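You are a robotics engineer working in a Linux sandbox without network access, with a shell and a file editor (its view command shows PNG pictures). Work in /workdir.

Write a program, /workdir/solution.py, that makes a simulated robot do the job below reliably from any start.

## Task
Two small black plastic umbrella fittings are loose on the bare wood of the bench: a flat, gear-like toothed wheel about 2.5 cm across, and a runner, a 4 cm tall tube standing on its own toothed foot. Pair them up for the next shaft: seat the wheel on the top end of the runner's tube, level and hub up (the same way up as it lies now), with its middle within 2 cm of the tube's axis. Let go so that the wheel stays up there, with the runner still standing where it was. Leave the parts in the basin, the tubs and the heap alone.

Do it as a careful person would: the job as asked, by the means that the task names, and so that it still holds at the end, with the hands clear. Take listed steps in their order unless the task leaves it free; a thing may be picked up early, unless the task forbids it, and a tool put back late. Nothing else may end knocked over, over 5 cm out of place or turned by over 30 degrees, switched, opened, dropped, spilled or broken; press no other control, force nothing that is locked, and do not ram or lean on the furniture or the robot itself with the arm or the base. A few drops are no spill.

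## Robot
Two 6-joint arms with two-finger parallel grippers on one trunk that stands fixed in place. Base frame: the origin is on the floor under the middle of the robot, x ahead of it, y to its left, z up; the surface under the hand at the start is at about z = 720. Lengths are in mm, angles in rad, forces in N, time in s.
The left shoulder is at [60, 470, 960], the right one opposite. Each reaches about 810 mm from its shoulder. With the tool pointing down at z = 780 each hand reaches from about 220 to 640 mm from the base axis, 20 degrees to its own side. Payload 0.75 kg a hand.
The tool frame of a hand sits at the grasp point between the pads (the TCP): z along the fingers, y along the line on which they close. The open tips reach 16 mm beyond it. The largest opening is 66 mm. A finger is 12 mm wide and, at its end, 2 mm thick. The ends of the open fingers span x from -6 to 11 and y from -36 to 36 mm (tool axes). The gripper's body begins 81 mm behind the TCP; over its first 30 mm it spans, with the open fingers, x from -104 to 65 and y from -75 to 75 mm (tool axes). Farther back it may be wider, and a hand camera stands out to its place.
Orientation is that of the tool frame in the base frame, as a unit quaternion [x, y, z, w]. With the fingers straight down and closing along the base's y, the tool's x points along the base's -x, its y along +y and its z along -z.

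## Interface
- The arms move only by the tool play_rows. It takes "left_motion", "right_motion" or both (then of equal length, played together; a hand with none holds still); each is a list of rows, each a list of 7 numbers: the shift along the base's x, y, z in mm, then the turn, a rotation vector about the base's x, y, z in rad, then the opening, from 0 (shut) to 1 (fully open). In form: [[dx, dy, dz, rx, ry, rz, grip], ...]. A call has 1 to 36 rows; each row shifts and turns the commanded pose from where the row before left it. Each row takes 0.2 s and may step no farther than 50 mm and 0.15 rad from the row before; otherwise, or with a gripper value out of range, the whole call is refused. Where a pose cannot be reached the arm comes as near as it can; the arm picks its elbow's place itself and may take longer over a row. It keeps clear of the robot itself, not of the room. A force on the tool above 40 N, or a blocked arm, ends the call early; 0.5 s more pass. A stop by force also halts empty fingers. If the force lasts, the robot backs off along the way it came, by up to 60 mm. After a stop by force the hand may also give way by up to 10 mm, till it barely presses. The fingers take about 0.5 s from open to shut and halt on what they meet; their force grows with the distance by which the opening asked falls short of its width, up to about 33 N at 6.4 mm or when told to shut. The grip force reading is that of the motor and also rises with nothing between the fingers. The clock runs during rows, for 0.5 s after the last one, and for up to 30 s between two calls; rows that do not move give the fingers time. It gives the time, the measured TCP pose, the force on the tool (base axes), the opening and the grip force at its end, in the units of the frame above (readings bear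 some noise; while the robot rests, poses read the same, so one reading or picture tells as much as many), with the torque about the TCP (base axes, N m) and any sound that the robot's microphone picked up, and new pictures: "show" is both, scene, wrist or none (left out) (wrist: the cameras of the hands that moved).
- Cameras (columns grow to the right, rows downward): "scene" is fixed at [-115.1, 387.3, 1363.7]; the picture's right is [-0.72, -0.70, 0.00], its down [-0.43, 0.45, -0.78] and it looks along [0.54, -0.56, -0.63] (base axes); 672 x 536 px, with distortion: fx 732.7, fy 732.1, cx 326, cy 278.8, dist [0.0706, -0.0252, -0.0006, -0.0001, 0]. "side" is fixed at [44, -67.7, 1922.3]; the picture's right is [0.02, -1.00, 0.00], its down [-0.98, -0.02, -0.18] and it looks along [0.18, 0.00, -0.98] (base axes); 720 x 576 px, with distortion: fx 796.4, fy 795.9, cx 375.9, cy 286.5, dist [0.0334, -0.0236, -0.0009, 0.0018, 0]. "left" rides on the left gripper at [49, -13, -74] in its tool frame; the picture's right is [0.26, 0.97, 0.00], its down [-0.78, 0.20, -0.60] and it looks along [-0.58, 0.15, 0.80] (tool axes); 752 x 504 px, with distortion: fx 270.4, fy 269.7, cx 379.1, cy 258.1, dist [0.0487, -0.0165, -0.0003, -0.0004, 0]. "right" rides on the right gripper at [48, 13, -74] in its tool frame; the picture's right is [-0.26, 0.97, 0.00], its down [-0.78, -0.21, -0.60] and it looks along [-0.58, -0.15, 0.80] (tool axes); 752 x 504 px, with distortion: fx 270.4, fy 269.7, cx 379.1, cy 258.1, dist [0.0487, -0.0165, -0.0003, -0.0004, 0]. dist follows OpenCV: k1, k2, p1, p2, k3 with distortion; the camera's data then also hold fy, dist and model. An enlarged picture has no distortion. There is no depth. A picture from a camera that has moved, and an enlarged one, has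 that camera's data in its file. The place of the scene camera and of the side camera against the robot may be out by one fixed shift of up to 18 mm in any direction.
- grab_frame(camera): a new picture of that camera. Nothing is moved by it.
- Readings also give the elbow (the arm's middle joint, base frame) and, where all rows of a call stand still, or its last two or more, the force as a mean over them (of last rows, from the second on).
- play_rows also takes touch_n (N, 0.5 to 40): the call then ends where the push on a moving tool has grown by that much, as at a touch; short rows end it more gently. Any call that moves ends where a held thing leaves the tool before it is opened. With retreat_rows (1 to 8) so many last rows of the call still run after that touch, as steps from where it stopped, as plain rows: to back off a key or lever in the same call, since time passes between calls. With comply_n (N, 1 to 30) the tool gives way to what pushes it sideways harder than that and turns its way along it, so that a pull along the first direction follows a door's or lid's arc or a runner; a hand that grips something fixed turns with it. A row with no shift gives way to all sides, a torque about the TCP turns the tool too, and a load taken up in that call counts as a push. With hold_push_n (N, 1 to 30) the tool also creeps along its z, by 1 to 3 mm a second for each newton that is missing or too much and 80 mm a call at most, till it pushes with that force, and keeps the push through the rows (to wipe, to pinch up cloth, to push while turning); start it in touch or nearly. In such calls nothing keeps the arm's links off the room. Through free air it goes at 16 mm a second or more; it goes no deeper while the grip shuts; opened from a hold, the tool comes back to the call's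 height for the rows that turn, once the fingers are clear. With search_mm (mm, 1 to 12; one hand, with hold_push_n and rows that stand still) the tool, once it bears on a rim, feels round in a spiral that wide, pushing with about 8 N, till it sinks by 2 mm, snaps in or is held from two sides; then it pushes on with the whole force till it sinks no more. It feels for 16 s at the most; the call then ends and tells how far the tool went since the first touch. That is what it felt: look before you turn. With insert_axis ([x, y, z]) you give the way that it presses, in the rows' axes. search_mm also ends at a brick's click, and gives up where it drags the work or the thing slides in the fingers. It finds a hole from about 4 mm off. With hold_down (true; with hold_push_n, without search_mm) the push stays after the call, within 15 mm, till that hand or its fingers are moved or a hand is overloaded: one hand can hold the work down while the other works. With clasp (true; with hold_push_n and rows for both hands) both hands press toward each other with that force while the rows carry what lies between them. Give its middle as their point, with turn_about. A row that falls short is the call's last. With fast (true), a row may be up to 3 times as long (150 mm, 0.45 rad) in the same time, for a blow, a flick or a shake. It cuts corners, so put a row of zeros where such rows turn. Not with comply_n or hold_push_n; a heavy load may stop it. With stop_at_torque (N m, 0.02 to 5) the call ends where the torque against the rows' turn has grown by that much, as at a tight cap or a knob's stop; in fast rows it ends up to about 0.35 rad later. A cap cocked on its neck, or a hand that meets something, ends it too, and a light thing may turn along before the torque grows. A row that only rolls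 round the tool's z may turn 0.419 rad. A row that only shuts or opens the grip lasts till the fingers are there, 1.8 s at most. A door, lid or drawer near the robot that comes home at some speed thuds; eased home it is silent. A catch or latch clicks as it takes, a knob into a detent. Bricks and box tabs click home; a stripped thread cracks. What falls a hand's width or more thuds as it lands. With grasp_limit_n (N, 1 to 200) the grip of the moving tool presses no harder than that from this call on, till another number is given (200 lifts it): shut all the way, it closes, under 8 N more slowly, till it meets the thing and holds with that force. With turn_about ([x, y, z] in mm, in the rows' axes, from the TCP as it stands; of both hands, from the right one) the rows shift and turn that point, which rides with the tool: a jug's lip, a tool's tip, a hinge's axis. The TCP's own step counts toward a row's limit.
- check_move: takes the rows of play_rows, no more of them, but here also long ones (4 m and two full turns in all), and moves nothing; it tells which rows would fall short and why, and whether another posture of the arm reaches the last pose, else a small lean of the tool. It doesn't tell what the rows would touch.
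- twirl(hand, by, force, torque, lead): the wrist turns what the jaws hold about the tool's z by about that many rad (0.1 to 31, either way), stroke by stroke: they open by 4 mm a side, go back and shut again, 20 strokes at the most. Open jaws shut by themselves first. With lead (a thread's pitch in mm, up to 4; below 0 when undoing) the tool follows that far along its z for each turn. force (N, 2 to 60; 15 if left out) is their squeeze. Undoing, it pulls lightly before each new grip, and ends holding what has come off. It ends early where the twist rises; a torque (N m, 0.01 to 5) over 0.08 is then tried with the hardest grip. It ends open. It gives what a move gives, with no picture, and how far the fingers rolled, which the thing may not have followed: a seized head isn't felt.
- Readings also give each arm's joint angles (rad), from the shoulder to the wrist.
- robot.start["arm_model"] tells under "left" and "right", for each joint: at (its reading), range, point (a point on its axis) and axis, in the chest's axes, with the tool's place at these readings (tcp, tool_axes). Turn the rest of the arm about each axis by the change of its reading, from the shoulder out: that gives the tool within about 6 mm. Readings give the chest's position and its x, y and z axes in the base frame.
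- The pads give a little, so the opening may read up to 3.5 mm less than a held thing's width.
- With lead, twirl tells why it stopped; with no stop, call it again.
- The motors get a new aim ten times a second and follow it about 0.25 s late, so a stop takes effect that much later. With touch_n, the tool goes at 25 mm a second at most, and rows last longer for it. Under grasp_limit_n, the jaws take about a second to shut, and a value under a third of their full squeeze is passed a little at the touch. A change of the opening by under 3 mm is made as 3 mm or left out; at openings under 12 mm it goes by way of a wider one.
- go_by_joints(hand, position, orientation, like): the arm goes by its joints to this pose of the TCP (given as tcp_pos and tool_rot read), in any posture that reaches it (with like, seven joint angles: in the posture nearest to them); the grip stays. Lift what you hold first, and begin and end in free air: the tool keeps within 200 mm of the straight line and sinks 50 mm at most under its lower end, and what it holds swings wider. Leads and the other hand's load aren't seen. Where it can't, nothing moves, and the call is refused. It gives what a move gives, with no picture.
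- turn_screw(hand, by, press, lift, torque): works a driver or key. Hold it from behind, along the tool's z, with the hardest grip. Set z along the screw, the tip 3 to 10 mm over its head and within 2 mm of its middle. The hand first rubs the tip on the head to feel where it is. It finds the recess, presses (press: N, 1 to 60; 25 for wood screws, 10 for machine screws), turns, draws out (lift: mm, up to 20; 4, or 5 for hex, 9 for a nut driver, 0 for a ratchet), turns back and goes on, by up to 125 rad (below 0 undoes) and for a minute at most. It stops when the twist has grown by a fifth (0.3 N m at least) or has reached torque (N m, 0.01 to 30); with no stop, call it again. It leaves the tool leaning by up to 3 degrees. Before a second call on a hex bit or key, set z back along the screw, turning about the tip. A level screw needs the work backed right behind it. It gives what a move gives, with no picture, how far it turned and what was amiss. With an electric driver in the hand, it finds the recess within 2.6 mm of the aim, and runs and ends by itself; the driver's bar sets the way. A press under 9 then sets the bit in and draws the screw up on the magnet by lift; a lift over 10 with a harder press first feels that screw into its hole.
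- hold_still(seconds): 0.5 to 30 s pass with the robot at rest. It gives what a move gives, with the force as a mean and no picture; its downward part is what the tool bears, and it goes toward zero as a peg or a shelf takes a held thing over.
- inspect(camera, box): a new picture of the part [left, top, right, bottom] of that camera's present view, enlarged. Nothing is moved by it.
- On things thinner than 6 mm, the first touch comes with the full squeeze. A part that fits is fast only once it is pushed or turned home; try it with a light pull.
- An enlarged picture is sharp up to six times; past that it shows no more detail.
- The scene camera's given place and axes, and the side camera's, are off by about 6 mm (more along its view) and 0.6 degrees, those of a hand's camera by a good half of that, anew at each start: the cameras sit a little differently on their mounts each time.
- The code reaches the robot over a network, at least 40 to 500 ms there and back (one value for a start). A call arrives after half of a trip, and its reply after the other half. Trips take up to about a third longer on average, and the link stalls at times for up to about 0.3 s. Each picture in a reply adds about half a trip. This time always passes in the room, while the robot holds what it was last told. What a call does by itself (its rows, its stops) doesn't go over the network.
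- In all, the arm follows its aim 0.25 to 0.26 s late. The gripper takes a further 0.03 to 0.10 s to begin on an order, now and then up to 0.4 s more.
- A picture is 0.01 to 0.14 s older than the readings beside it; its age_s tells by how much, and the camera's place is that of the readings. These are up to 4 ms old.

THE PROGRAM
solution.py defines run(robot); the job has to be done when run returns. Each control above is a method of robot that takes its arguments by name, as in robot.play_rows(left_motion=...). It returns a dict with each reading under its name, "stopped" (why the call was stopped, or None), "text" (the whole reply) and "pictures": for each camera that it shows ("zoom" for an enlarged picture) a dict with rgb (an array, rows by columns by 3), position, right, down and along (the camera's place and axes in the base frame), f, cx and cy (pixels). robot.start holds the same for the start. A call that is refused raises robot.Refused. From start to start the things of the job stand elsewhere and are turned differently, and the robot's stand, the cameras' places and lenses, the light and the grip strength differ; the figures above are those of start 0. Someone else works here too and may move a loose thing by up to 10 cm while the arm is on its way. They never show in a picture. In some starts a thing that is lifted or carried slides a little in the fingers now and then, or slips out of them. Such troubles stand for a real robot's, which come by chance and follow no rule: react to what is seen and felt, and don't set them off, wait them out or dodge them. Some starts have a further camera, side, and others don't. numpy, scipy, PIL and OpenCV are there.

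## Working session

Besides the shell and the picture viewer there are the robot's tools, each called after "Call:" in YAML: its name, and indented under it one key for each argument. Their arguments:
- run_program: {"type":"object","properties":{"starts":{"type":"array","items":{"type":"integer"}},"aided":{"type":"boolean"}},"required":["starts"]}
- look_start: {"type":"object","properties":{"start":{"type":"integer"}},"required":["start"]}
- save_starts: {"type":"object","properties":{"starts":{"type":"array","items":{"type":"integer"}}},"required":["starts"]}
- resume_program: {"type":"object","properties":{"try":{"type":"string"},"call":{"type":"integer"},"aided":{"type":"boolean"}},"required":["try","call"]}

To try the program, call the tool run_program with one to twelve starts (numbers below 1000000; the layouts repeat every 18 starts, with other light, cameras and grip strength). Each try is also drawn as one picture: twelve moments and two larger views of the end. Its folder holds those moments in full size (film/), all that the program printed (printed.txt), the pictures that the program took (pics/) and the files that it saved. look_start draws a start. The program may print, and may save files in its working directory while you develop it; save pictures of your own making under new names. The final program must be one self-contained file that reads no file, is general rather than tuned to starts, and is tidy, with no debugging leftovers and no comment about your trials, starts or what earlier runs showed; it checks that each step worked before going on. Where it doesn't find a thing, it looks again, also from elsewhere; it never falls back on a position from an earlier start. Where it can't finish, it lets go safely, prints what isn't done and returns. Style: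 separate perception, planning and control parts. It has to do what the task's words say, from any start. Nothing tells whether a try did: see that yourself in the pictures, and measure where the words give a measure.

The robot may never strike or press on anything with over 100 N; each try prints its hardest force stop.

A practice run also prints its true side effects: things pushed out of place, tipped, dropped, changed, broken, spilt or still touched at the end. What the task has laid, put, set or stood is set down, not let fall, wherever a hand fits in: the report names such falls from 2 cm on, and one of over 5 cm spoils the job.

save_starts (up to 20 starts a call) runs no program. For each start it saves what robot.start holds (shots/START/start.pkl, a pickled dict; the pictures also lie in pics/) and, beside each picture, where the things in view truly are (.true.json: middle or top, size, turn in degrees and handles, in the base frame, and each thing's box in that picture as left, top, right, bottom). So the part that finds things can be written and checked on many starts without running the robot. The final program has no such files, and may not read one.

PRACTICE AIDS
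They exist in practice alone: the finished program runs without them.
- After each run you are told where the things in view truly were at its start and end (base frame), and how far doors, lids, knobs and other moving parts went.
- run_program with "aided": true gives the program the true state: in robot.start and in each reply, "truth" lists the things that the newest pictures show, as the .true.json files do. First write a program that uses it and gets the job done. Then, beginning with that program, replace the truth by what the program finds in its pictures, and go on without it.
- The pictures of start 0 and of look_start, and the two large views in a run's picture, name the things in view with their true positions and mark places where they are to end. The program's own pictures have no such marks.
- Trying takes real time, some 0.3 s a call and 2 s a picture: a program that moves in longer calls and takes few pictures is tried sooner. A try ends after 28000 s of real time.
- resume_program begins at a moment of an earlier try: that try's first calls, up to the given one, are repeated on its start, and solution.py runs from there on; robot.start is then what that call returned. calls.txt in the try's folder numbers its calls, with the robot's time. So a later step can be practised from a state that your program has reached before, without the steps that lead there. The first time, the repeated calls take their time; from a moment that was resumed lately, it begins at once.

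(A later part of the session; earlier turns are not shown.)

Call:
run_program:
  starts: [19,22,23,25,29,30,31,33]
  aided: true

```text
start 19: the program ran to its end; ended at 89 s after 86 calls; force stops 0; side effects: none; picture: runs/012_start19/film.png
truly, at the start (base frame, mm): fallen notch middle [309.0, 212.0, 726.0], turned -18.0 degrees; upright runner in the heap middle [364.0, 74.0, 742.0], turned 75.0 degrees; stretcher middle [478.0, -11.0, 721.0], turned to 0.0 degrees (shut 0.0, open 165.0); stretcher middle [496.0, -15.0, 721.0], turned to 0.0 degrees (shut 0.0, open 165.0); umbrella rib middle [475.0, 134.0, 721.0], turned -90.0 degrees; stretcher middle [512.0, -19.0, 721.0], turned to 0.0 degrees (shut 0.0, open 165.0); umbrella rib middle [493.0, 130.0, 721.0], turned -90.0 degrees; umbrella rib middle [509.0, 126.0, 721.0], turned -90.0 degrees; stretcher middle [530.0, -11.0, 721.0], turned to 0.0 degrees (shut 0.0, open 165.0); stretcher middle [546.0, -15.0, 721.0], turned to 0.0 degrees (shut 0.0, open 165.0); umbrella rib middle [527.0, 134.0, 721.0], turned -90.0 degrees; umbrella rib middle [543.0, 130.0, 721.0], turned -90.0 degrees; stretcher middle [564.0, -19.0, 721.0], turned to 0.0 degrees (shut 0.0, open 165.0); umbrella handle middle [637.0, 391.0, 732.0], turned -177.0 degrees; umbrella rib middle [561.0, 126.0, 721.0], turned -90.0 degrees; stretcher middle [580.0, -11.0, 721.0], turned to 0.0 degrees (shut 0.0, open 165.0)
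truly, at the end (base frame, mm): fallen notch middle [365.0, 74.0, 770.0], turned 1.0 degrees; upright runner in the heap middle [364.0, 74.0, 742.0], turned 75.0 degrees; stretcher middle [478.0, -11.0, 721.0], turned to 0.0 degrees (shut 0.0, open 165.0); stretcher middle [496.0, -15.0, 721.0], turned to 0.0 degrees (shut 0.0, open 165.0); stretcher middle [512.0, -19.0, 721.0], turned to 0.0 degrees (shut 0.0, open 165.0); spare end of the long tie wire middle [475.0, -179.0, 720.0], turned to 0.0 degrees (shut -130.0, open 130.0); stretcher middle [530.0, -11.0, 721.0], turned to 0.0 degrees (shut 0.0, open 165.0); spare end of the long tie wire middle [475.0, -196.0, 720.0], turned to -0.0 degrees (shut -130.0, open 130.0); spare end of the long tie wire middle [495.0, -179.0, 720.0], turned to 0.0 degrees (shut -130.0, open 130.0); stretcher middle [546.0, -15.0, 721.0], turned to 0.0 degrees (shut 0.0, open 165.0); umbrella rib middle [475.0, 134.0, 721.0], turned -90.0 degrees; spare end of the long tie wire middle [476.0, -214.0, 720.0], turned 91.0 degrees; spare end of the long tie wire middle [495.0, -196.0, 720.0], turned to -0.0 degrees (shut -130.0, open 130.0); umbrella rib middle [493.0, 130.0, 721.0], turned -90.0 degrees; spare end of the long tie wire middle [515.0, -179.0, 720.0], turned to 0.0 degrees (shut -130.0, open 130.0); stretcher middle [564.0, -19.0, 721.0], turned to 0.0 degrees (shut 0.0, open 165.0)
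truly, parts that move: stretcher turns from 0 (shut) to 165 (open) degrees: 0 at the start, 0 to 0 on the way, 0 at the end; stretcher turns from 0 (shut) to 165 (open) degrees: 0 at the start, 0 to 0 on the way, 0 at the end; stretcher turns from 0 (shut) to 165 (open) degrees: 0 at the start, 0 to 0 on the way, 0 at the end; stretcher turns from 0 (shut) to 165 (open) degrees: 0 at the start, 0 to 0 on the way, 0 at the end; stretcher turns from 0 (shut) to 165 (open) degrees: 0 at the start, 0 to 0 on the way, 0 at the end; stretcher turns from 0 (shut) to 165 (open) degrees: 0 at the start, 0 to 0 on the way, 0 at the end; stretcher turns from 0 (shut) to 165 (open) degrees: 0 at the start, 0 to 0 on the way, 0 at the end; handle of the blue end nippers turns from 0 (shut) to 15 (open) degrees: 15 at the start, 15 to 15 on the way, 15 at the end
plan left tilt 24 cost 1.0 swivel -76 [299.  213.1 720. ] [353.8  72.6 720. ] clutter 0
Trying again: the wheel isn't where it was.
plan left tilt 24 cost 1.5 swivel -91 [277.1 306.9 720. ] [353.8  72.6 720. ] clutter 3
 seated? False [  9.6  10.7 -18.9] 3.4 deg q 0.49 0.22
 seated? False [-22.8 -89.   44.6] 2.3 deg q 0.22 0.18
 seated? False [ -6.9 131.9   3.4] 0.2 deg q 0.18 0.21
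Trying again: the wheel didn't stay on the runner.
Not done: the wheel isn't seated on the runner, as the runner wasn't found.
calls 86 time 88.9

start 22: the program ran to its end; ended at 71 s after 43 calls; force stops 0; side effects: none; picture: runs/012_start22/film.png
truly, at the start (base frame, mm): fallen notch middle [489.0, 29.0, 726.0], turned 110.0 degrees; upright runner in the heap middle [455.0, -68.0, 742.0], turned 115.0 degrees; spare end of the long tie wire middle [525.0, -229.0, 720.0], turned to 0.0 degrees (shut -130.0, open 130.0); spare end of the long tie wire middle [525.0, -246.0, 720.0], turned to -0.0 degrees (shut -130.0, open 130.0); spare end of the long tie wire middle [525.0, -264.0, 720.0], turned 91.0 degrees; spare end of the long tie wire middle [545.0, -229.0, 720.0], turned to 0.0 degrees (shut -130.0, open 130.0); spare end of the long tie wire middle [545.0, -246.0, 720.0], turned to -0.0 degrees (shut -130.0, open 130.0); spare end of the long tie wire middle [545.0, -264.0, 720.0], turned 91.0 degrees; spare end of the long tie wire middle [565.0, -229.0, 720.0], turned to 0.0 degrees (shut -130.0, open 130.0); spare end of the long tie wire middle [565.0, -246.0, 720.0], turned to -0.0 degrees (shut -130.0, open 130.0); spare end of the long tie wire middle [565.0, -264.0, 720.0], turned 91.0 degrees; stretcher middle [528.0, -61.0, 721.0], turned to 0.0 degrees (shut 0.0, open 165.0); stretcher middle [546.0, -65.0, 721.0], turned to 0.0 degrees (shut 0.0, open 165.0); umbrella rib middle [525.0, 83.0, 721.0], turned -90.0 degrees; stretcher middle [562.0, -69.0, 721.0], turned to 0.0 degrees (shut 0.0, open 165.0); umbrella rib middle [543.0, 79.0, 721.0], turned -90.0 degrees
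truly, at the end (base frame, mm): fallen notch middle [454.0, -69.0, 770.0], turned 67.0 degrees; upright runner in the heap middle [455.0, -68.0, 742.0], turned 115.0 degrees; handle of the blue end nippers middle [554.0, -493.0, 725.0], turned to 15.0 degrees (shut 0.0, open 15.0); blue end nippers middle [572.0, -500.0, 725.0], turned -118.0 degrees; spare end of the long tie wire middle [525.0, -264.0, 720.0], turned 91.0 degrees; spare end of the long tie wire middle [525.0, -246.0, 720.0], turned to -0.0 degrees (shut -130.0, open 130.0); spare end of the long tie wire middle [545.0, -264.0, 720.0], turned 91.0 degrees; spare end of the long tie wire middle [525.0, -229.0, 720.0], turned to 0.0 degrees (shut -130.0, open 130.0); spare end of the long tie wire middle [545.0, -246.0, 720.0], turned to -0.0 degrees (shut -130.0, open 130.0); spare end of the long tie wire middle [565.0, -264.0, 720.0], turned 91.0 degrees; spare end of the long tie wire middle [545.0, -229.0, 720.0], turned to 0.0 degrees (shut -130.0, open 130.0); threaded umbrella rib middle [308.0, 669.0, 722.0], turned 95.0 degrees; spare end of the long tie wire middle [565.0, -246.0, 720.0], turned to -0.0 degrees (shut -130.0, open 130.0); threaded umbrella rib middle [303.0, 669.0, 722.0], turned 95.0 degrees; spare end of the long tie wire middle [565.0, -229.0, 720.0], turned to 0.0 degrees (shut -130.0, open 130.0); umbrella handle middle [687.0, 340.0, 732.0], turned -177.0 degrees
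truly, parts that move: spare end of the long tie wire turns from -130 (shut) to 130 (open) degrees: 0 at the start, 0 to 0 on the way, 0 at the end; spare end of the long tie wire turns from -130 (shut) to 130 (open) degrees: -0 at the start, -0 to -0 on the way, -0 at the end; spare end of the long tie wire turns from -130 (shut) to 130 (open) degrees: 0 at the start, 0 to 0 on the way, 0 at the end; spare end of the long tie wire turns from -130 (shut) to 130 (open) degrees: -0 at the start, -0 to -0 on the way, -0 at the end; spare end of the long tie wire turns from -130 (shut) to 130 (open) degrees: 0 at the start, 0 to 0 on the way, 0 at the end; spare end of the long tie wire turns from -130 (shut) to 130 (open) degrees: -0 at the start, -0 to -0 on the way, -0 at the end; stretcher turns from 0 (shut) to 165 (open) degrees: 0 at the start, 0 to 0 on the way, 0 at the end; stretcher turns from 0 (shut) to 165 (open) degrees: 0 at the start, 0 to 0 on the way, 0 at the end
plan left tilt 30 cost 0.9 swivel 30 [488.9  23.4 720. ] [454.  -76.3 720. ] clutter 0
 seated? True [ 0.1 -1.1  0. ] 0.6 deg q 0.43 0.54
The wheel is seated on the runner.
calls 43 time 70.6

start 23: the program ran to its end; ended at 624 s after 576 calls; force stops 0; side effects: none; picture: runs/012_start23/film.png
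truly, at the start (base frame, mm): fallen notch middle [434.0, 4.0, 726.0], turned -102.0 degrees; upright runner in the heap middle [392.0, -170.0, 742.0], turned 122.0 degrees; stretcher middle [578.0, -61.0, 721.0], turned to 0.0 degrees (shut 0.0, open 165.0); umbrella rib middle [575.0, 83.0, 721.0], turned -90.0 degrees; stretcher middle [596.0, -65.0, 721.0], turned to 0.0 degrees (shut 0.0, open 165.0); umbrella rib middle [593.0, 79.0, 721.0], turned -90.0 degrees; stretcher middle [612.0, -69.0, 721.0], turned to 0.0 degrees (shut 0.0, open 165.0); umbrella rib middle [609.0, 75.0, 721.0], turned -90.0 degrees; stretcher middle [630.0, -61.0, 721.0], turned to 0.0 degrees (shut 0.0, open 165.0); umbrella rib middle [627.0, 83.0, 721.0], turned -90.0 degrees; stretcher middle [646.0, -65.0, 721.0], turned to 0.0 degrees (shut 0.0, open 165.0); umbrella rib middle [643.0, 79.0, 721.0], turned -90.0 degrees; stretcher middle [664.0, -69.0, 721.0], turned to 0.0 degrees (shut 0.0, open 165.0); handle of the blue end nippers middle [604.0, -493.0, 725.0], turned to 15.0 degrees (shut 0.0, open 15.0); umbrella rib middle [661.0, 75.0, 721.0], turned -90.0 degrees; stretcher middle [680.0, -61.0, 721.0], turned to 0.0 degrees (shut 0.0, open 165.0)
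truly, at the end (base frame, mm): fallen notch middle [393.0, -169.0, 770.0], turned -152.0 degrees; upright runner in the heap middle [392.0, -170.0, 742.0], turned 121.0 degrees; handle of the blue end nippers middle [604.0, -493.0, 725.0], turned to 15.0 degrees (shut 0.0, open 15.0); threaded umbrella rib middle [353.0, 669.0, 722.0], turned 95.0 degrees; threaded umbrella rib middle [358.0, 669.0, 722.0], turned 95.0 degrees; threaded umbrella rib middle [363.0, 670.0, 722.0], turned 95.0 degrees; threaded umbrella rib middle [368.0, 670.0, 722.0], turned 95.0 degrees; threaded umbrella rib middle [373.0, 671.0, 722.0], turned 95.0 degrees; threaded umbrella rib middle [377.0, 671.0, 722.0], turned 95.0 degrees; threaded umbrella rib middle [382.0, 671.0, 722.0], turned 95.0 degrees; blue end nippers middle [622.0, -500.0, 725.0], turned -118.0 degrees
truly, parts that move: stretcher turns from 0 (shut) to 165 (open) degrees: 0 at the start, 0 to 0 on the way, 0 at the end; stretcher turns from 0 (shut) to 165 (open) degrees: 0 at the start, 0 to 0 on the way, 0 at the end; stretcher turns from 0 (shut) to 165 (open) degrees: 0 at the start, 0 to 0 on the way, 0 at the end; stretcher turns from 0 (shut) to 165 (open) degrees: 0 at the start, 0 to 0 on the way, 0 at the end; stretcher turns from 0 (shut) to 165 (open) degrees: 0 at the start, 0 to 0 on the way, 0 at the end; stretcher turns from 0 (shut) to 165 (open) degrees: 0 at the start, 0 to 0 on the way, 0 at the end; handle of the blue end nippers turns from 0 (shut) to 15 (open) degrees: 15 at the start, 15 to 15 on the way, 15 at the end; stretcher turns from 0 (shut) to 165 (open) degrees: 0 at the start, 0 to 0 on the way, 0 at the end
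2 deg q 0.46 0.21
 seated? False [120.3 -43.8  74.2] 1.3 deg q 0.21 0.21
 seated? False [-139.6   20.8  -37.6] 0.1 deg q 0.21 0.17
Trying again: the wheel didn't stay on the runner.
plan right tilt 18 cost 7.4 swivel 60 [ 402.2 -176.3  762.7] [ 401.4 -177.3  718.2] clutter 69
 seated? False [ -7.3  -9.9 -14.5] 0.8 deg q 0.47 0.21
 seated? False [155.9  22.6  95.9] 1.0 deg q 0.21 0.23
 seated? False [-158.8   42.3  -70.8] 1.4 deg q 0.23 0.16
Trying again: the wheel didn't stay on the runner.
plan right tilt 18 cost 7.0 swivel 45 [ 403.5 -176.8  762.8] [ 401.8 -176.6  718.3] clutter 69
 seated? False [ -6.9  -9.8 -17.1] 1.0 deg q 0.47 0.20
 seated? False [138.6 -56.8  98.4] 0.9 deg q 0.20 0.23
 seated? False [-156.6   37.6  -60.2] 1.1 deg q 0.23 0.16
Trying again: the wheel didn't stay on the runner.
Not done: the wheel isn't seated on the runner, as no attempt worked.
calls 576 time 623.4

start 25: the program ran to its end; ended at 106 s after 67 calls; force stops 0; side effects: none; picture: runs/012_start25/film.png
truly, at the start (base frame, mm): fallen notch middle [338.0, 82.0, 726.0], turned -60.0 degrees; upright runner in the heap middle [411.0, -251.0, 742.0], turned -64.0 degrees; spare end of the long tie wire middle [477.0, -411.0, 720.0], turned -89.0 degrees; spare end of the long tie wire middle [477.0, -429.0, 720.0], turned to 0.0 degrees (shut -130.0, open 130.0); spare end of the long tie wire middle [475.0, -314.0, 720.0], turned 91.0 degrees; spare end of the long tie wire middle [495.0, -314.0, 720.0], turned 91.0 degrees; spare end of the long tie wire middle [477.0, -446.0, 720.0], turned to 0.0 degrees (shut -130.0, open 130.0); spare end of the long tie wire middle [475.0, -296.0, 720.0], turned to -0.0 degrees (shut -130.0, open 130.0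); spare end of the long tie wire middle [495.0, -296.0, 720.0], turned to -0.0 degrees (shut -130.0, open 130.0); spare end of the long tie wire middle [475.0, -279.0, 720.0], turned to 0.0 degrees (shut -130.0, open 130.0); spare end of the long tie wire middle [495.0, -279.0, 720.0], turned to 0.0 degrees (shut -130.0, open 130.0); handle of the blue end nippers middle [504.0, -543.0, 725.0], turned to 15.0 degrees (shut 0.0, open 15.0); blue end nippers middle [522.0, -550.0, 725.0], turned -118.0 degrees; umbrella rib middle [475.0, 33.0, 721.0], turned -90.0 degrees; green tub middle [670.0, -490.0, 753.0], turned -90.0 degrees; white tub middle [700.0, -360.0, 753.0], turned -90.0 degrees
truly, at the end (base frame, mm): fallen notch middle [410.0, -250.0, 770.0], turned -152.0 degrees; upright runner in the heap middle [411.0, -251.0, 742.0], turned -64.0 degrees; stretcher middle [478.0, -111.0, 721.0], turned to 0.0 degrees (shut 0.0, open 165.0); umbrella rib middle [475.0, 33.0, 721.0], turned -90.0 degrees; umbrella rib middle [493.0, 29.0, 721.0], turned -90.0 degrees; stretcher middle [496.0, -115.0, 721.0], turned to 0.0 degrees (shut 0.0, open 165.0); umbrella rib middle [509.0, 25.0, 721.0], turned -90.0 degrees; stretcher middle [512.0, -119.0, 721.0], turned to 0.0 degrees (shut 0.0, open 165.0); stretcher middle [530.0, -111.0, 721.0], turned to 0.0 degrees (shut 0.0, open 165.0); umbrella rib middle [527.0, 33.0, 721.0], turned -90.0 degrees; umbrella rib middle [543.0, 29.0, 721.0], turned -90.0 degrees; stretcher middle [546.0, -115.0, 721.0], turned to 0.0 degrees (shut 0.0, open 165.0); umbrella rib middle [561.0, 25.0, 721.0], turned -90.0 degrees; stretcher middle [564.0, -119.0, 721.0], turned to 0.0 degrees (shut 0.0, open 165.0); stretcher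 middle [580.0, -111.0, 721.0], turned to 0.0 degrees (shut 0.0, open 165.0); umbrella rib middle [577.0, 33.0, 721.0], turned -90.0 degrees
truly, parts that move: spare end of the long tie wire turns from -130 (shut) to 130 (open) degrees: 0 at the start, 0 to 0 on the way, 0 at the end; spare end of the long tie wire turns from -130 (shut) to 130 (open) degrees: 0 at the start, 0 to 0 on the way, 0 at the end; spare end of the long tie wire turns from -130 (shut) to 130 (open) degrees: -0 at the start, -0 to -0 on the way, -0 at the end; spare end of the long tie wire turns from -130 (shut) to 130 (open) degrees: -0 at the start, -0 to -0 on the way, -0 at the end; spare end of the long tie wire turns from -130 (shut) to 130 (open) degrees: 0 at the start, 0 to 0 on the way, 0 at the end; spare end of the long tie wire turns from -130 (shut) to 130 (open) degrees: 0 at the start, 0 to 0 on the way, 0 at the end; handle of the blue end nippers turns from 0 (shut) to 15 (open) degrees: 15 at the start, 15 to 15 on the way, 15 at the end; spare end of the tie wire of the set turns from -130 (shut) to 130 (open) degrees: -0 at the start, -0 to -0 on the way, -0 at the end
plan right tilt 24 cost 0.7 swivel 0 [328.5  87.1 720. ] [ 405.  -248.9  720. ] clutter 0
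 seated? False [ -5.8   6.4 -25.6] 3.6 deg q 0.47 0.26
 seated? False [111.   86.2 134.2] 4.7 deg q 0.26 0.22
 seated? False [-163.8  -25.9 -174.9] 2.6 deg q 0.22 0.28
Trying again: the wheel didn't stay on the runner.
Not done: the wheel isn't seated on the runner, as the runner wasn't found.
calls 67 time 104.0

start 29: the program ran to its end; ended at 224 s after 203 calls; force stops 0; side effects: none; picture: runs/012_start29/film.png
truly, at the start (base frame, mm): fallen notch middle [340.0, 178.0, 726.0], turned -34.0 degrees; upright runner in the heap middle [283.0, -29.0, 742.0], turned 43.0 degrees; stretcher middle [528.0, -11.0, 721.0], turned to 0.0 degrees (shut 0.0, open 165.0); stretcher middle [546.0, -15.0, 721.0], turned to 0.0 degrees (shut 0.0, open 165.0); stretcher middle [562.0, -19.0, 721.0], turned to 0.0 degrees (shut 0.0, open 165.0); spare end of the tie wire of the set middle [306.0, 452.0, 721.0], turned -175.0 degrees; umbrella rib middle [525.0, 133.0, 721.0], turned -90.0 degrees; stretcher middle [580.0, -11.0, 721.0], turned to 0.0 degrees (shut 0.0, open 165.0); umbrella rib middle [543.0, 129.0, 721.0], turned -90.0 degrees; stretcher middle [596.0, -15.0, 721.0], turned to 0.0 degrees (shut 0.0, open 165.0); umbrella rib middle [559.0, 125.0, 721.0], turned -90.0 degrees; umbrella rib middle [577.0, 133.0, 721.0], turned -90.0 degrees; stretcher middle [614.0, -19.0, 721.0], turned to 0.0 degrees (shut 0.0, open 165.0); umbrella rib middle [593.0, 129.0, 721.0], turned -90.0 degrees; stretcher middle [630.0, -11.0, 721.0], turned to 0.0 degrees (shut 0.0, open 165.0); umbrella rib middle [611.0, 125.0, 721.0], turned -90.0 degrees
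truly, at the end (base frame, mm): fallen notch middle [283.0, -30.0, 770.0], turned -144.0 degrees; upright runner in the heap middle [283.0, -29.0, 742.0], turned 43.0 degrees; stretcher middle [528.0, -11.0, 721.0], turned to 0.0 degrees (shut 0.0, open 165.0); stretcher middle [546.0, -15.0, 721.0], turned to 0.0 degrees (shut 0.0, open 165.0); spare end of the long tie wire middle [525.0, -179.0, 720.0], turned to 0.0 degrees (shut -130.0, open 130.0); stretcher middle [562.0, -19.0, 721.0], turned to 0.0 degrees (shut 0.0, open 165.0); spare end of the long tie wire middle [525.0, -196.0, 720.0], turned to -0.0 degrees (shut -130.0, open 130.0); spare end of the long tie wire middle [545.0, -179.0, 720.0], turned to 0.0 degrees (shut -130.0, open 130.0); stretcher middle [580.0, -11.0, 721.0], turned to 0.0 degrees (shut 0.0, open 165.0); spare end of the long tie wire middle [526.0, -214.0, 720.0], turned 91.0 degrees; spare end of the long tie wire middle [545.0, -196.0, 720.0], turned to -0.0 degrees (shut -130.0, open 130.0); spare end of the long tie wire middle [565.0, -179.0, 720.0], turned to 0.0 degrees (shut -130.0, open 130.0); stretcher middle [596.0, -15.0, 721.0], turned to 0.0 degrees (shut 0.0, open 165.0); umbrella rib middle [525.0, 133.0, 721.0], turned -90.0 degrees; spare end of the long tie wire middle [546.0, -214.0, 720.0], turned 91.0 degrees; spare end of the long tie wire middle [565.0, -196.0, 720.0], turned to -0.0 degrees (shut -130.0, open 130.0)
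truly, parts that move: stretcher turns from 0 (shut) to 165 (open) degrees: 0 at the start, 0 to 0 on the way, 0 at the end; stretcher turns from 0 (shut) to 165 (open) degrees: 0 at the start, 0 to 0 on the way, 0 at the end; stretcher turns from 0 (shut) to 165 (open) degrees: 0 at the start, 0 to 0 on the way, 0 at the end; stretcher turns from 0 (shut) to 165 (open) degrees: 0 at the start, 0 to 0 on the way, 0 at the end; stretcher turns from 0 (shut) to 165 (open) degrees: 0 at the start, 0 to 0 on the way, 0 at the end; stretcher turns from 0 (shut) to 165 (open) degrees: 0 at the start, 0 to 0 on the way, 0 at the end; stretcher turns from 0 (shut) to 165 (open) degrees: 0 at the start, 0 to 0 on the way, 0 at the end; stretcher turns from 0 (shut) to 165 (open) degrees: 0 at the start, 0 to 0 on the way, 0 at the end
.6   3.9 -27.1] 2.9 deg q 0.48 0.29
 seated? False [-23.9 -12.8 -48.1] 3.6 deg q 0.29 0.26
 seated? False [ 11.4  50.4 112.7] 0.6 deg q 0.26 0.18
Trying again: the wheel didn't stay on the runner.
plan left tilt 12 cost 7.1 swivel -45 [286.  -16.7 761.1] [276.7 -38.1 720. ] clutter 95
 seated? False [  3.9   2.9 -27.4] 2.6 deg q 0.47 0.30
 seated? False [-18.9 -19.7 -33.8] 2.7 deg q 0.30 0.23
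 seated? False [ 8.3 46.6 50.8] 1.1 deg q 0.23 0.20
Trying again: the wheel didn't stay on the runner.
plan right tilt 30 cost 9.1 swivel 46 [285.1 -17.5 761.2] [286.4  -7.5 722.6] clutter 95
 seated? False [  0.3   1.2 -45.3] 2.5 deg q 0.49 0.32
 seated? False [-27.   -0.2 -67.2] 2.0 deg q 0.32 0.27
 seated? False [ 12.8  46.8 158.2] 0.8 deg q 0.27 0.20
Trying again: the wheel didn't stay on the runner.
Not done: the wheel isn't seated on the runner, as the runner wasn't found.
calls 203 time 222.8

start 30: the program ran to its end; ended at 47 s after 39 calls; force stops 0; side effects: none; picture: runs/012_start30/film.png
truly, at the start (base frame, mm): fallen notch middle [424.0, 80.0, 726.0], turned 111.0 degrees; upright runner in the heap middle [499.0, -180.0, 742.0], turned 51.0 degrees; spare end of the long tie wire middle [575.0, -279.0, 720.0], turned to 0.0 degrees (shut -130.0, open 130.0); spare end of the long tie wire middle [575.0, -296.0, 720.0], turned to -0.0 degrees (shut -130.0, open 130.0); spare end of the long tie wire middle [575.0, -314.0, 720.0], turned 91.0 degrees; spare end of the long tie wire middle [595.0, -279.0, 720.0], turned to 0.0 degrees (shut -130.0, open 130.0); spare end of the long tie wire middle [595.0, -296.0, 720.0], turned to -0.0 degrees (shut -130.0, open 130.0); spare end of the long tie wire middle [595.0, -314.0, 720.0], turned 91.0 degrees; spare end of the long tie wire middle [615.0, -296.0, 720.0], turned to -0.0 degrees (shut -130.0, open 130.0); spare end of the long tie wire middle [615.0, -314.0, 720.0], turned 91.0 degrees; stretcher middle [578.0, -111.0, 721.0], turned to 0.0 degrees (shut 0.0, open 165.0); stretcher middle [596.0, -115.0, 721.0], turned to 0.0 degrees (shut 0.0, open 165.0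); stretcher middle [612.0, -119.0, 721.0], turned to 0.0 degrees (shut 0.0, open 165.0); umbrella rib middle [575.0, 33.0, 721.0], turned -90.0 degrees; stretcher middle [630.0, -111.0, 721.0], turned to 0.0 degrees (shut 0.0, open 165.0); stretcher middle [646.0, -115.0, 721.0], turned to 0.0 degrees (shut 0.0, open 165.0)
truly, at the end (base frame, mm): fallen notch middle [497.0, -181.0, 770.0], turned 41.0 degrees; upright runner in the heap middle [499.0, -180.0, 742.0], turned 51.0 degrees; threaded umbrella rib middle [358.0, 619.0, 722.0], turned 95.0 degrees; threaded umbrella rib middle [363.0, 620.0, 722.0], turned 95.0 degrees; threaded umbrella rib middle [353.0, 619.0, 722.0], turned 95.0 degrees; threaded umbrella rib middle [368.0, 620.0, 722.0], turned 95.0 degrees; threaded umbrella rib middle [373.0, 621.0, 722.0], turned 95.0 degrees; threaded umbrella rib middle [377.0, 621.0, 722.0], turned 95.0 degrees; threaded umbrella rib middle [382.0, 621.0, 722.0], turned 95.0 degrees; threaded umbrella rib middle [387.0, 622.0, 722.0], turned 95.0 degrees; spare end of the long tie wire middle [575.0, -314.0, 720.0], turned 91.0 degrees; spare end of the long tie wire middle [575.0, -296.0, 720.0], turned to -0.0 degrees (shut -130.0, open 130.0); spare end of the long tie wire middle [595.0, -314.0, 720.0], turned 91.0 degrees; spare end of the long tie wire middle [575.0, -279.0, 720.0], turned to 0.0 degrees (shut -130.0, open 130.0); spare end of the long tie wire middle [595.0, -296.0, 720.0], turned to -0.0 degrees (shut -130.0, open 130.0); handle of the blue end nippers middle [604.0, -543.0, 725.0], turned to 15.0 degrees (shut 0.0, open 15.0)
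truly, parts that move: spare end of the long tie wire turns from -130 (shut) to 130 (open) degrees: 0 at the start, 0 to 0 on the way, 0 at the end; spare end of the long tie wire turns from -130 (shut) to 130 (open) degrees: -0 at the start, -0 to -0 on the way, -0 at the end; spare end of the long tie wire turns from -130 (shut) to 130 (open) degrees: 0 at the start, 0 to 0 on the way, 0 at the end; spare end of the long tie wire turns from -130 (shut) to 130 (open) degrees: -0 at the start, -0 to -0 on the way, -0 at the end; spare end of the long tie wire turns from -130 (shut) to 130 (open) degrees: -0 at the start, -0 to -0 on the way, -0 at the end; stretcher turns from 0 (shut) to 165 (open) degrees: 0 at the start, 0 to 0 on the way, 0 at the end; stretcher turns from 0 (shut) to 165 (open) degrees: 0 at the start, 0 to 0 on the way, 0 at the end; stretcher turns from 0 (shut) to 165 (open) degrees: 0 at the start, 0 to 0 on the way, 0 at the end
plan right tilt 30 cost 2.7 swivel 0 [411.3  85.6 720. ] [ 490.3 -176.9  720. ] clutter 0
 seated? True [-0.2 -1.2  0.1] 3.1 deg q 0.39 0.53
The wheel is seated on the runner.
calls 39 time 46.9

start 31: the program ran to its end; ended at 76 s after 70 calls; force stops 0; side effects: none; picture: runs/012_start31/film.png
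truly, at the start (base frame, mm): fallen notch middle [504.0, 130.0, 726.0], turned -120.0 degrees; upright runner in the heap middle [376.0, -115.0, 742.0], turned -4.0 degrees; stretcher middle [528.0, -11.0, 721.0], turned to 0.0 degrees (shut 0.0, open 165.0); stretcher middle [546.0, -15.0, 721.0], turned to 0.0 degrees (shut 0.0, open 165.0); stretcher middle [562.0, -19.0, 721.0], turned to 0.0 degrees (shut 0.0, open 165.0); stretcher middle [580.0, -11.0, 721.0], turned to 0.0 degrees (shut 0.0, open 165.0); stretcher middle [596.0, -15.0, 721.0], turned to 0.0 degrees (shut 0.0, open 165.0); handle of the blue end nippers middle [554.0, -443.0, 725.0], turned to 15.0 degrees (shut 0.0, open 15.0); stretcher middle [614.0, -19.0, 721.0], turned to 0.0 degrees (shut 0.0, open 165.0); blue end nippers middle [572.0, -450.0, 725.0], turned -118.0 degrees; stretcher middle [630.0, -11.0, 721.0], turned to 0.0 degrees (shut 0.0, open 165.0); umbrella rib middle [525.0, 133.0, 721.0], turned -90.0 degrees; stretcher middle [648.0, -15.0, 721.0], turned to 0.0 degrees (shut 0.0, open 165.0); umbrella rib middle [543.0, 129.0, 721.0], turned -90.0 degrees; umbrella rib middle [559.0, 125.0, 721.0], turned -90.0 degrees; white tub middle [750.0, -260.0, 753.0], turned -90.0 degrees
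truly, at the end (base frame, mm): fallen notch middle [377.0, -115.0, 770.0], turned 175.0 degrees; upright runner in the heap middle [376.0, -115.0, 742.0], turned -4.0 degrees; stretcher middle [528.0, -11.0, 721.0], turned to 0.0 degrees (shut 0.0, open 165.0); stretcher middle [546.0, -15.0, 721.0], turned to 0.0 degrees (shut 0.0, open 165.0); stretcher middle [562.0, -19.0, 721.0], turned to 0.0 degrees (shut 0.0, open 165.0); spare end of the long tie wire middle [525.0, -179.0, 720.0], turned to 0.0 degrees (shut -130.0, open 130.0); spare end of the long tie wire middle [525.0, -196.0, 720.0], turned to -0.0 degrees (shut -130.0, open 130.0); stretcher middle [580.0, -11.0, 721.0], turned to 0.0 degrees (shut 0.0, open 165.0); spare end of the long tie wire middle [545.0, -179.0, 720.0], turned to 0.0 degrees (shut -130.0, open 130.0); spare end of the long tie wire middle [526.0, -214.0, 720.0], turned 91.0 degrees; umbrella rib middle [525.0, 133.0, 721.0], turned -90.0 degrees; spare end of the long tie wire middle [545.0, -196.0, 720.0], turned to -0.0 degrees (shut -130.0, open 130.0); stretcher middle [596.0, -15.0, 721.0], turned to 0.0 degrees (shut 0.0, open 165.0); spare end of the long tie wire middle [565.0, -179.0, 720.0], turned to 0.0 degrees (shut -130.0, open 130.0); umbrella rib middle [543.0, 129.0, 721.0], turned -90.0 degrees; spare end of the long tie wire middle [546.0, -214.0, 720.0], turned 91.0 degrees
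truly, parts that move: stretcher turns from 0 (shut) to 165 (open) degrees: 0 at the start, 0 to 0 on the way, 0 at the end; stretcher turns from 0 (shut) to 165 (open) degrees: 0 at the start, 0 to 0 on the way, 0 at the end; stretcher turns from 0 (shut) to 165 (open) degrees: 0 at the start, 0 to 0 on the way, 0 at the end; stretcher turns from 0 (shut) to 165 (open) degrees: 0 at the start, 0 to 0 on the way, 0 at the end; stretcher turns from 0 (shut) to 165 (open) degrees: 0 at the start, 0 to 0 on the way, 0 at the end; handle of the blue end nippers turns from 0 (shut) to 15 (open) degrees: 15 at the start, 15 to 15 on the way, 15 at the end; stretcher turns from 0 (shut) to 165 (open) degrees: 0 at the start, 0 to 0 on the way, 0 at the end; stretcher turns from 0 (shut) to 165 (open) degrees: 0 at the start, 0 to 0 on the way, 0 at the end
plan left tilt 30 cost 0.3 swivel 45 [495.5 115.7 720. ] [ 363.6 -136.7  720. ] clutter 38
 seated? False [ -9.2  14.2 -17. ] 1.0 deg q 0.48 0.18
 seated? False [44.  69.8 72.1] 1.2 deg q 0.18 0.21
 seated? False [-69.3 -59.7  50.7] 0.1 deg q 0.21 0.20
Trying again: the wheel didn't stay on the runner.
Not done: the wheel isn't seated on the runner, as the runner wasn't found.
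calls 70 time 74.5

start 33: the program ran to its end; ended at 93 s after 68 calls; force stops 0; side effects: none; picture: runs/012_start33/film.png
truly, at the start (base frame, mm): fallen notch middle [304.0, -101.0, 726.0], turned 64.0 degrees; upright runner in the heap middle [338.0, -154.0, 742.0], turned 139.0 degrees; umbrella rib middle [475.0, 33.0, 721.0], turned -90.0 degrees; umbrella rib middle [493.0, 29.0, 721.0], turned -90.0 degrees; stretcher middle [478.0, -111.0, 721.0], turned to 0.0 degrees (shut 0.0, open 165.0); umbrella rib middle [509.0, 25.0, 721.0], turned -90.0 degrees; stretcher middle [496.0, -115.0, 721.0], turned to 0.0 degrees (shut 0.0, open 165.0); umbrella rib middle [527.0, 33.0, 721.0], turned -90.0 degrees; stretcher middle [512.0, -119.0, 721.0], turned to 0.0 degrees (shut 0.0, open 165.0); umbrella rib middle [543.0, 29.0, 721.0], turned -90.0 degrees; stretcher middle [530.0, -111.0, 721.0], turned to 0.0 degrees (shut 0.0, open 165.0); umbrella rib middle [561.0, 25.0, 721.0], turned -90.0 degrees; stretcher middle [546.0, -115.0, 721.0], turned to 0.0 degrees (shut 0.0, open 165.0); umbrella rib middle [577.0, 33.0, 721.0], turned -90.0 degrees; stretcher middle [564.0, -119.0, 721.0], turned to 0.0 degrees (shut 0.0, open 165.0); umbrella rib middle [595.0, 29.0, 721.0], turned -90.0 degrees
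truly, at the end (base frame, mm): fallen notch middle [339.0, -153.0, 770.0], turned 84.0 degrees; upright runner in the heap middle [338.0, -154.0, 742.0], turned 139.0 degrees; stretcher middle [478.0, -111.0, 721.0], turned to 0.0 degrees (shut 0.0, open 165.0); umbrella rib middle [475.0, 33.0, 721.0], turned -90.0 degrees; stretcher middle [496.0, -115.0, 721.0], turned to 0.0 degrees (shut 0.0, open 165.0); umbrella rib middle [493.0, 29.0, 721.0], turned -90.0 degrees; umbrella rib middle [509.0, 25.0, 721.0], turned -90.0 degrees; stretcher middle [512.0, -119.0, 721.0], turned to 0.0 degrees (shut 0.0, open 165.0); stretcher middle [530.0, -111.0, 721.0], turned to 0.0 degrees (shut 0.0, open 165.0); umbrella rib middle [527.0, 33.0, 721.0], turned -90.0 degrees; stretcher middle [546.0, -115.0, 721.0], turned to 0.0 degrees (shut 0.0, open 165.0); umbrella rib middle [543.0, 29.0, 721.0], turned -90.0 degrees; umbrella rib middle [561.0, 25.0, 721.0], turned -90.0 degrees; stretcher middle [564.0, -119.0, 721.0], turned to 0.0 degrees (shut 0.0, open 165.0); stretcher middle [580.0, -111.0, 721.0], turned to 0.0 degrees (shut 0.0, open 165.0); umbrella rib middle [577.0, 33.0, 721.0], turned -90.0 degrees
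truly, parts that move: stretcher turns from 0 (shut) to 165 (open) degrees: 0 at the start, 0 to 0 on the way, 0 at the end; stretcher turns from 0 (shut) to 165 (open) degrees: 0 at the start, 0 to 0 on the way, 0 at the end; stretcher turns from 0 (shut) to 165 (open) degrees: 0 at the start, 0 to 0 on the way, 0 at the end; stretcher turns from 0 (shut) to 165 (open) degrees: 0 at the start, 0 to 0 on the way, 0 at the end; stretcher turns from 0 (shut) to 165 (open) degrees: 0 at the start, 0 to 0 on the way, 0 at the end; stretcher turns from 0 (shut) to 165 (open) degrees: 0 at the start, 0 to 0 on the way, 0 at the end; spare end of the tie wire of the set turns from -130 (shut) to 130 (open) degrees: -0 at the start, -0 to -0 on the way, -0 at the end; spare end of the tie wire of the set turns from -130 (shut) to 130 (open) degrees: -0 at the start, -0 to -0 on the way, -0 at the end
plan right tilt 12 cost 1.0 swivel -75 [300.2 -95.3 720. ] [ 333.5 -148.2  720. ] clutter 0
 seated? False [-10.1   1.1 -20.9] 4.8 deg q 0.31 0.25
 seated? False [ 41.9 -50.7  49.8] 5.4 deg q 0.25 0.20
 seated? False [-100.5   83.7   33.9] 0.3 deg q 0.20 0.19
Trying again: the wheel didn't stay on the runner.
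Not done: the wheel isn't seated on the runner, as the runner wasn't found.
calls 68 time 91.6
```

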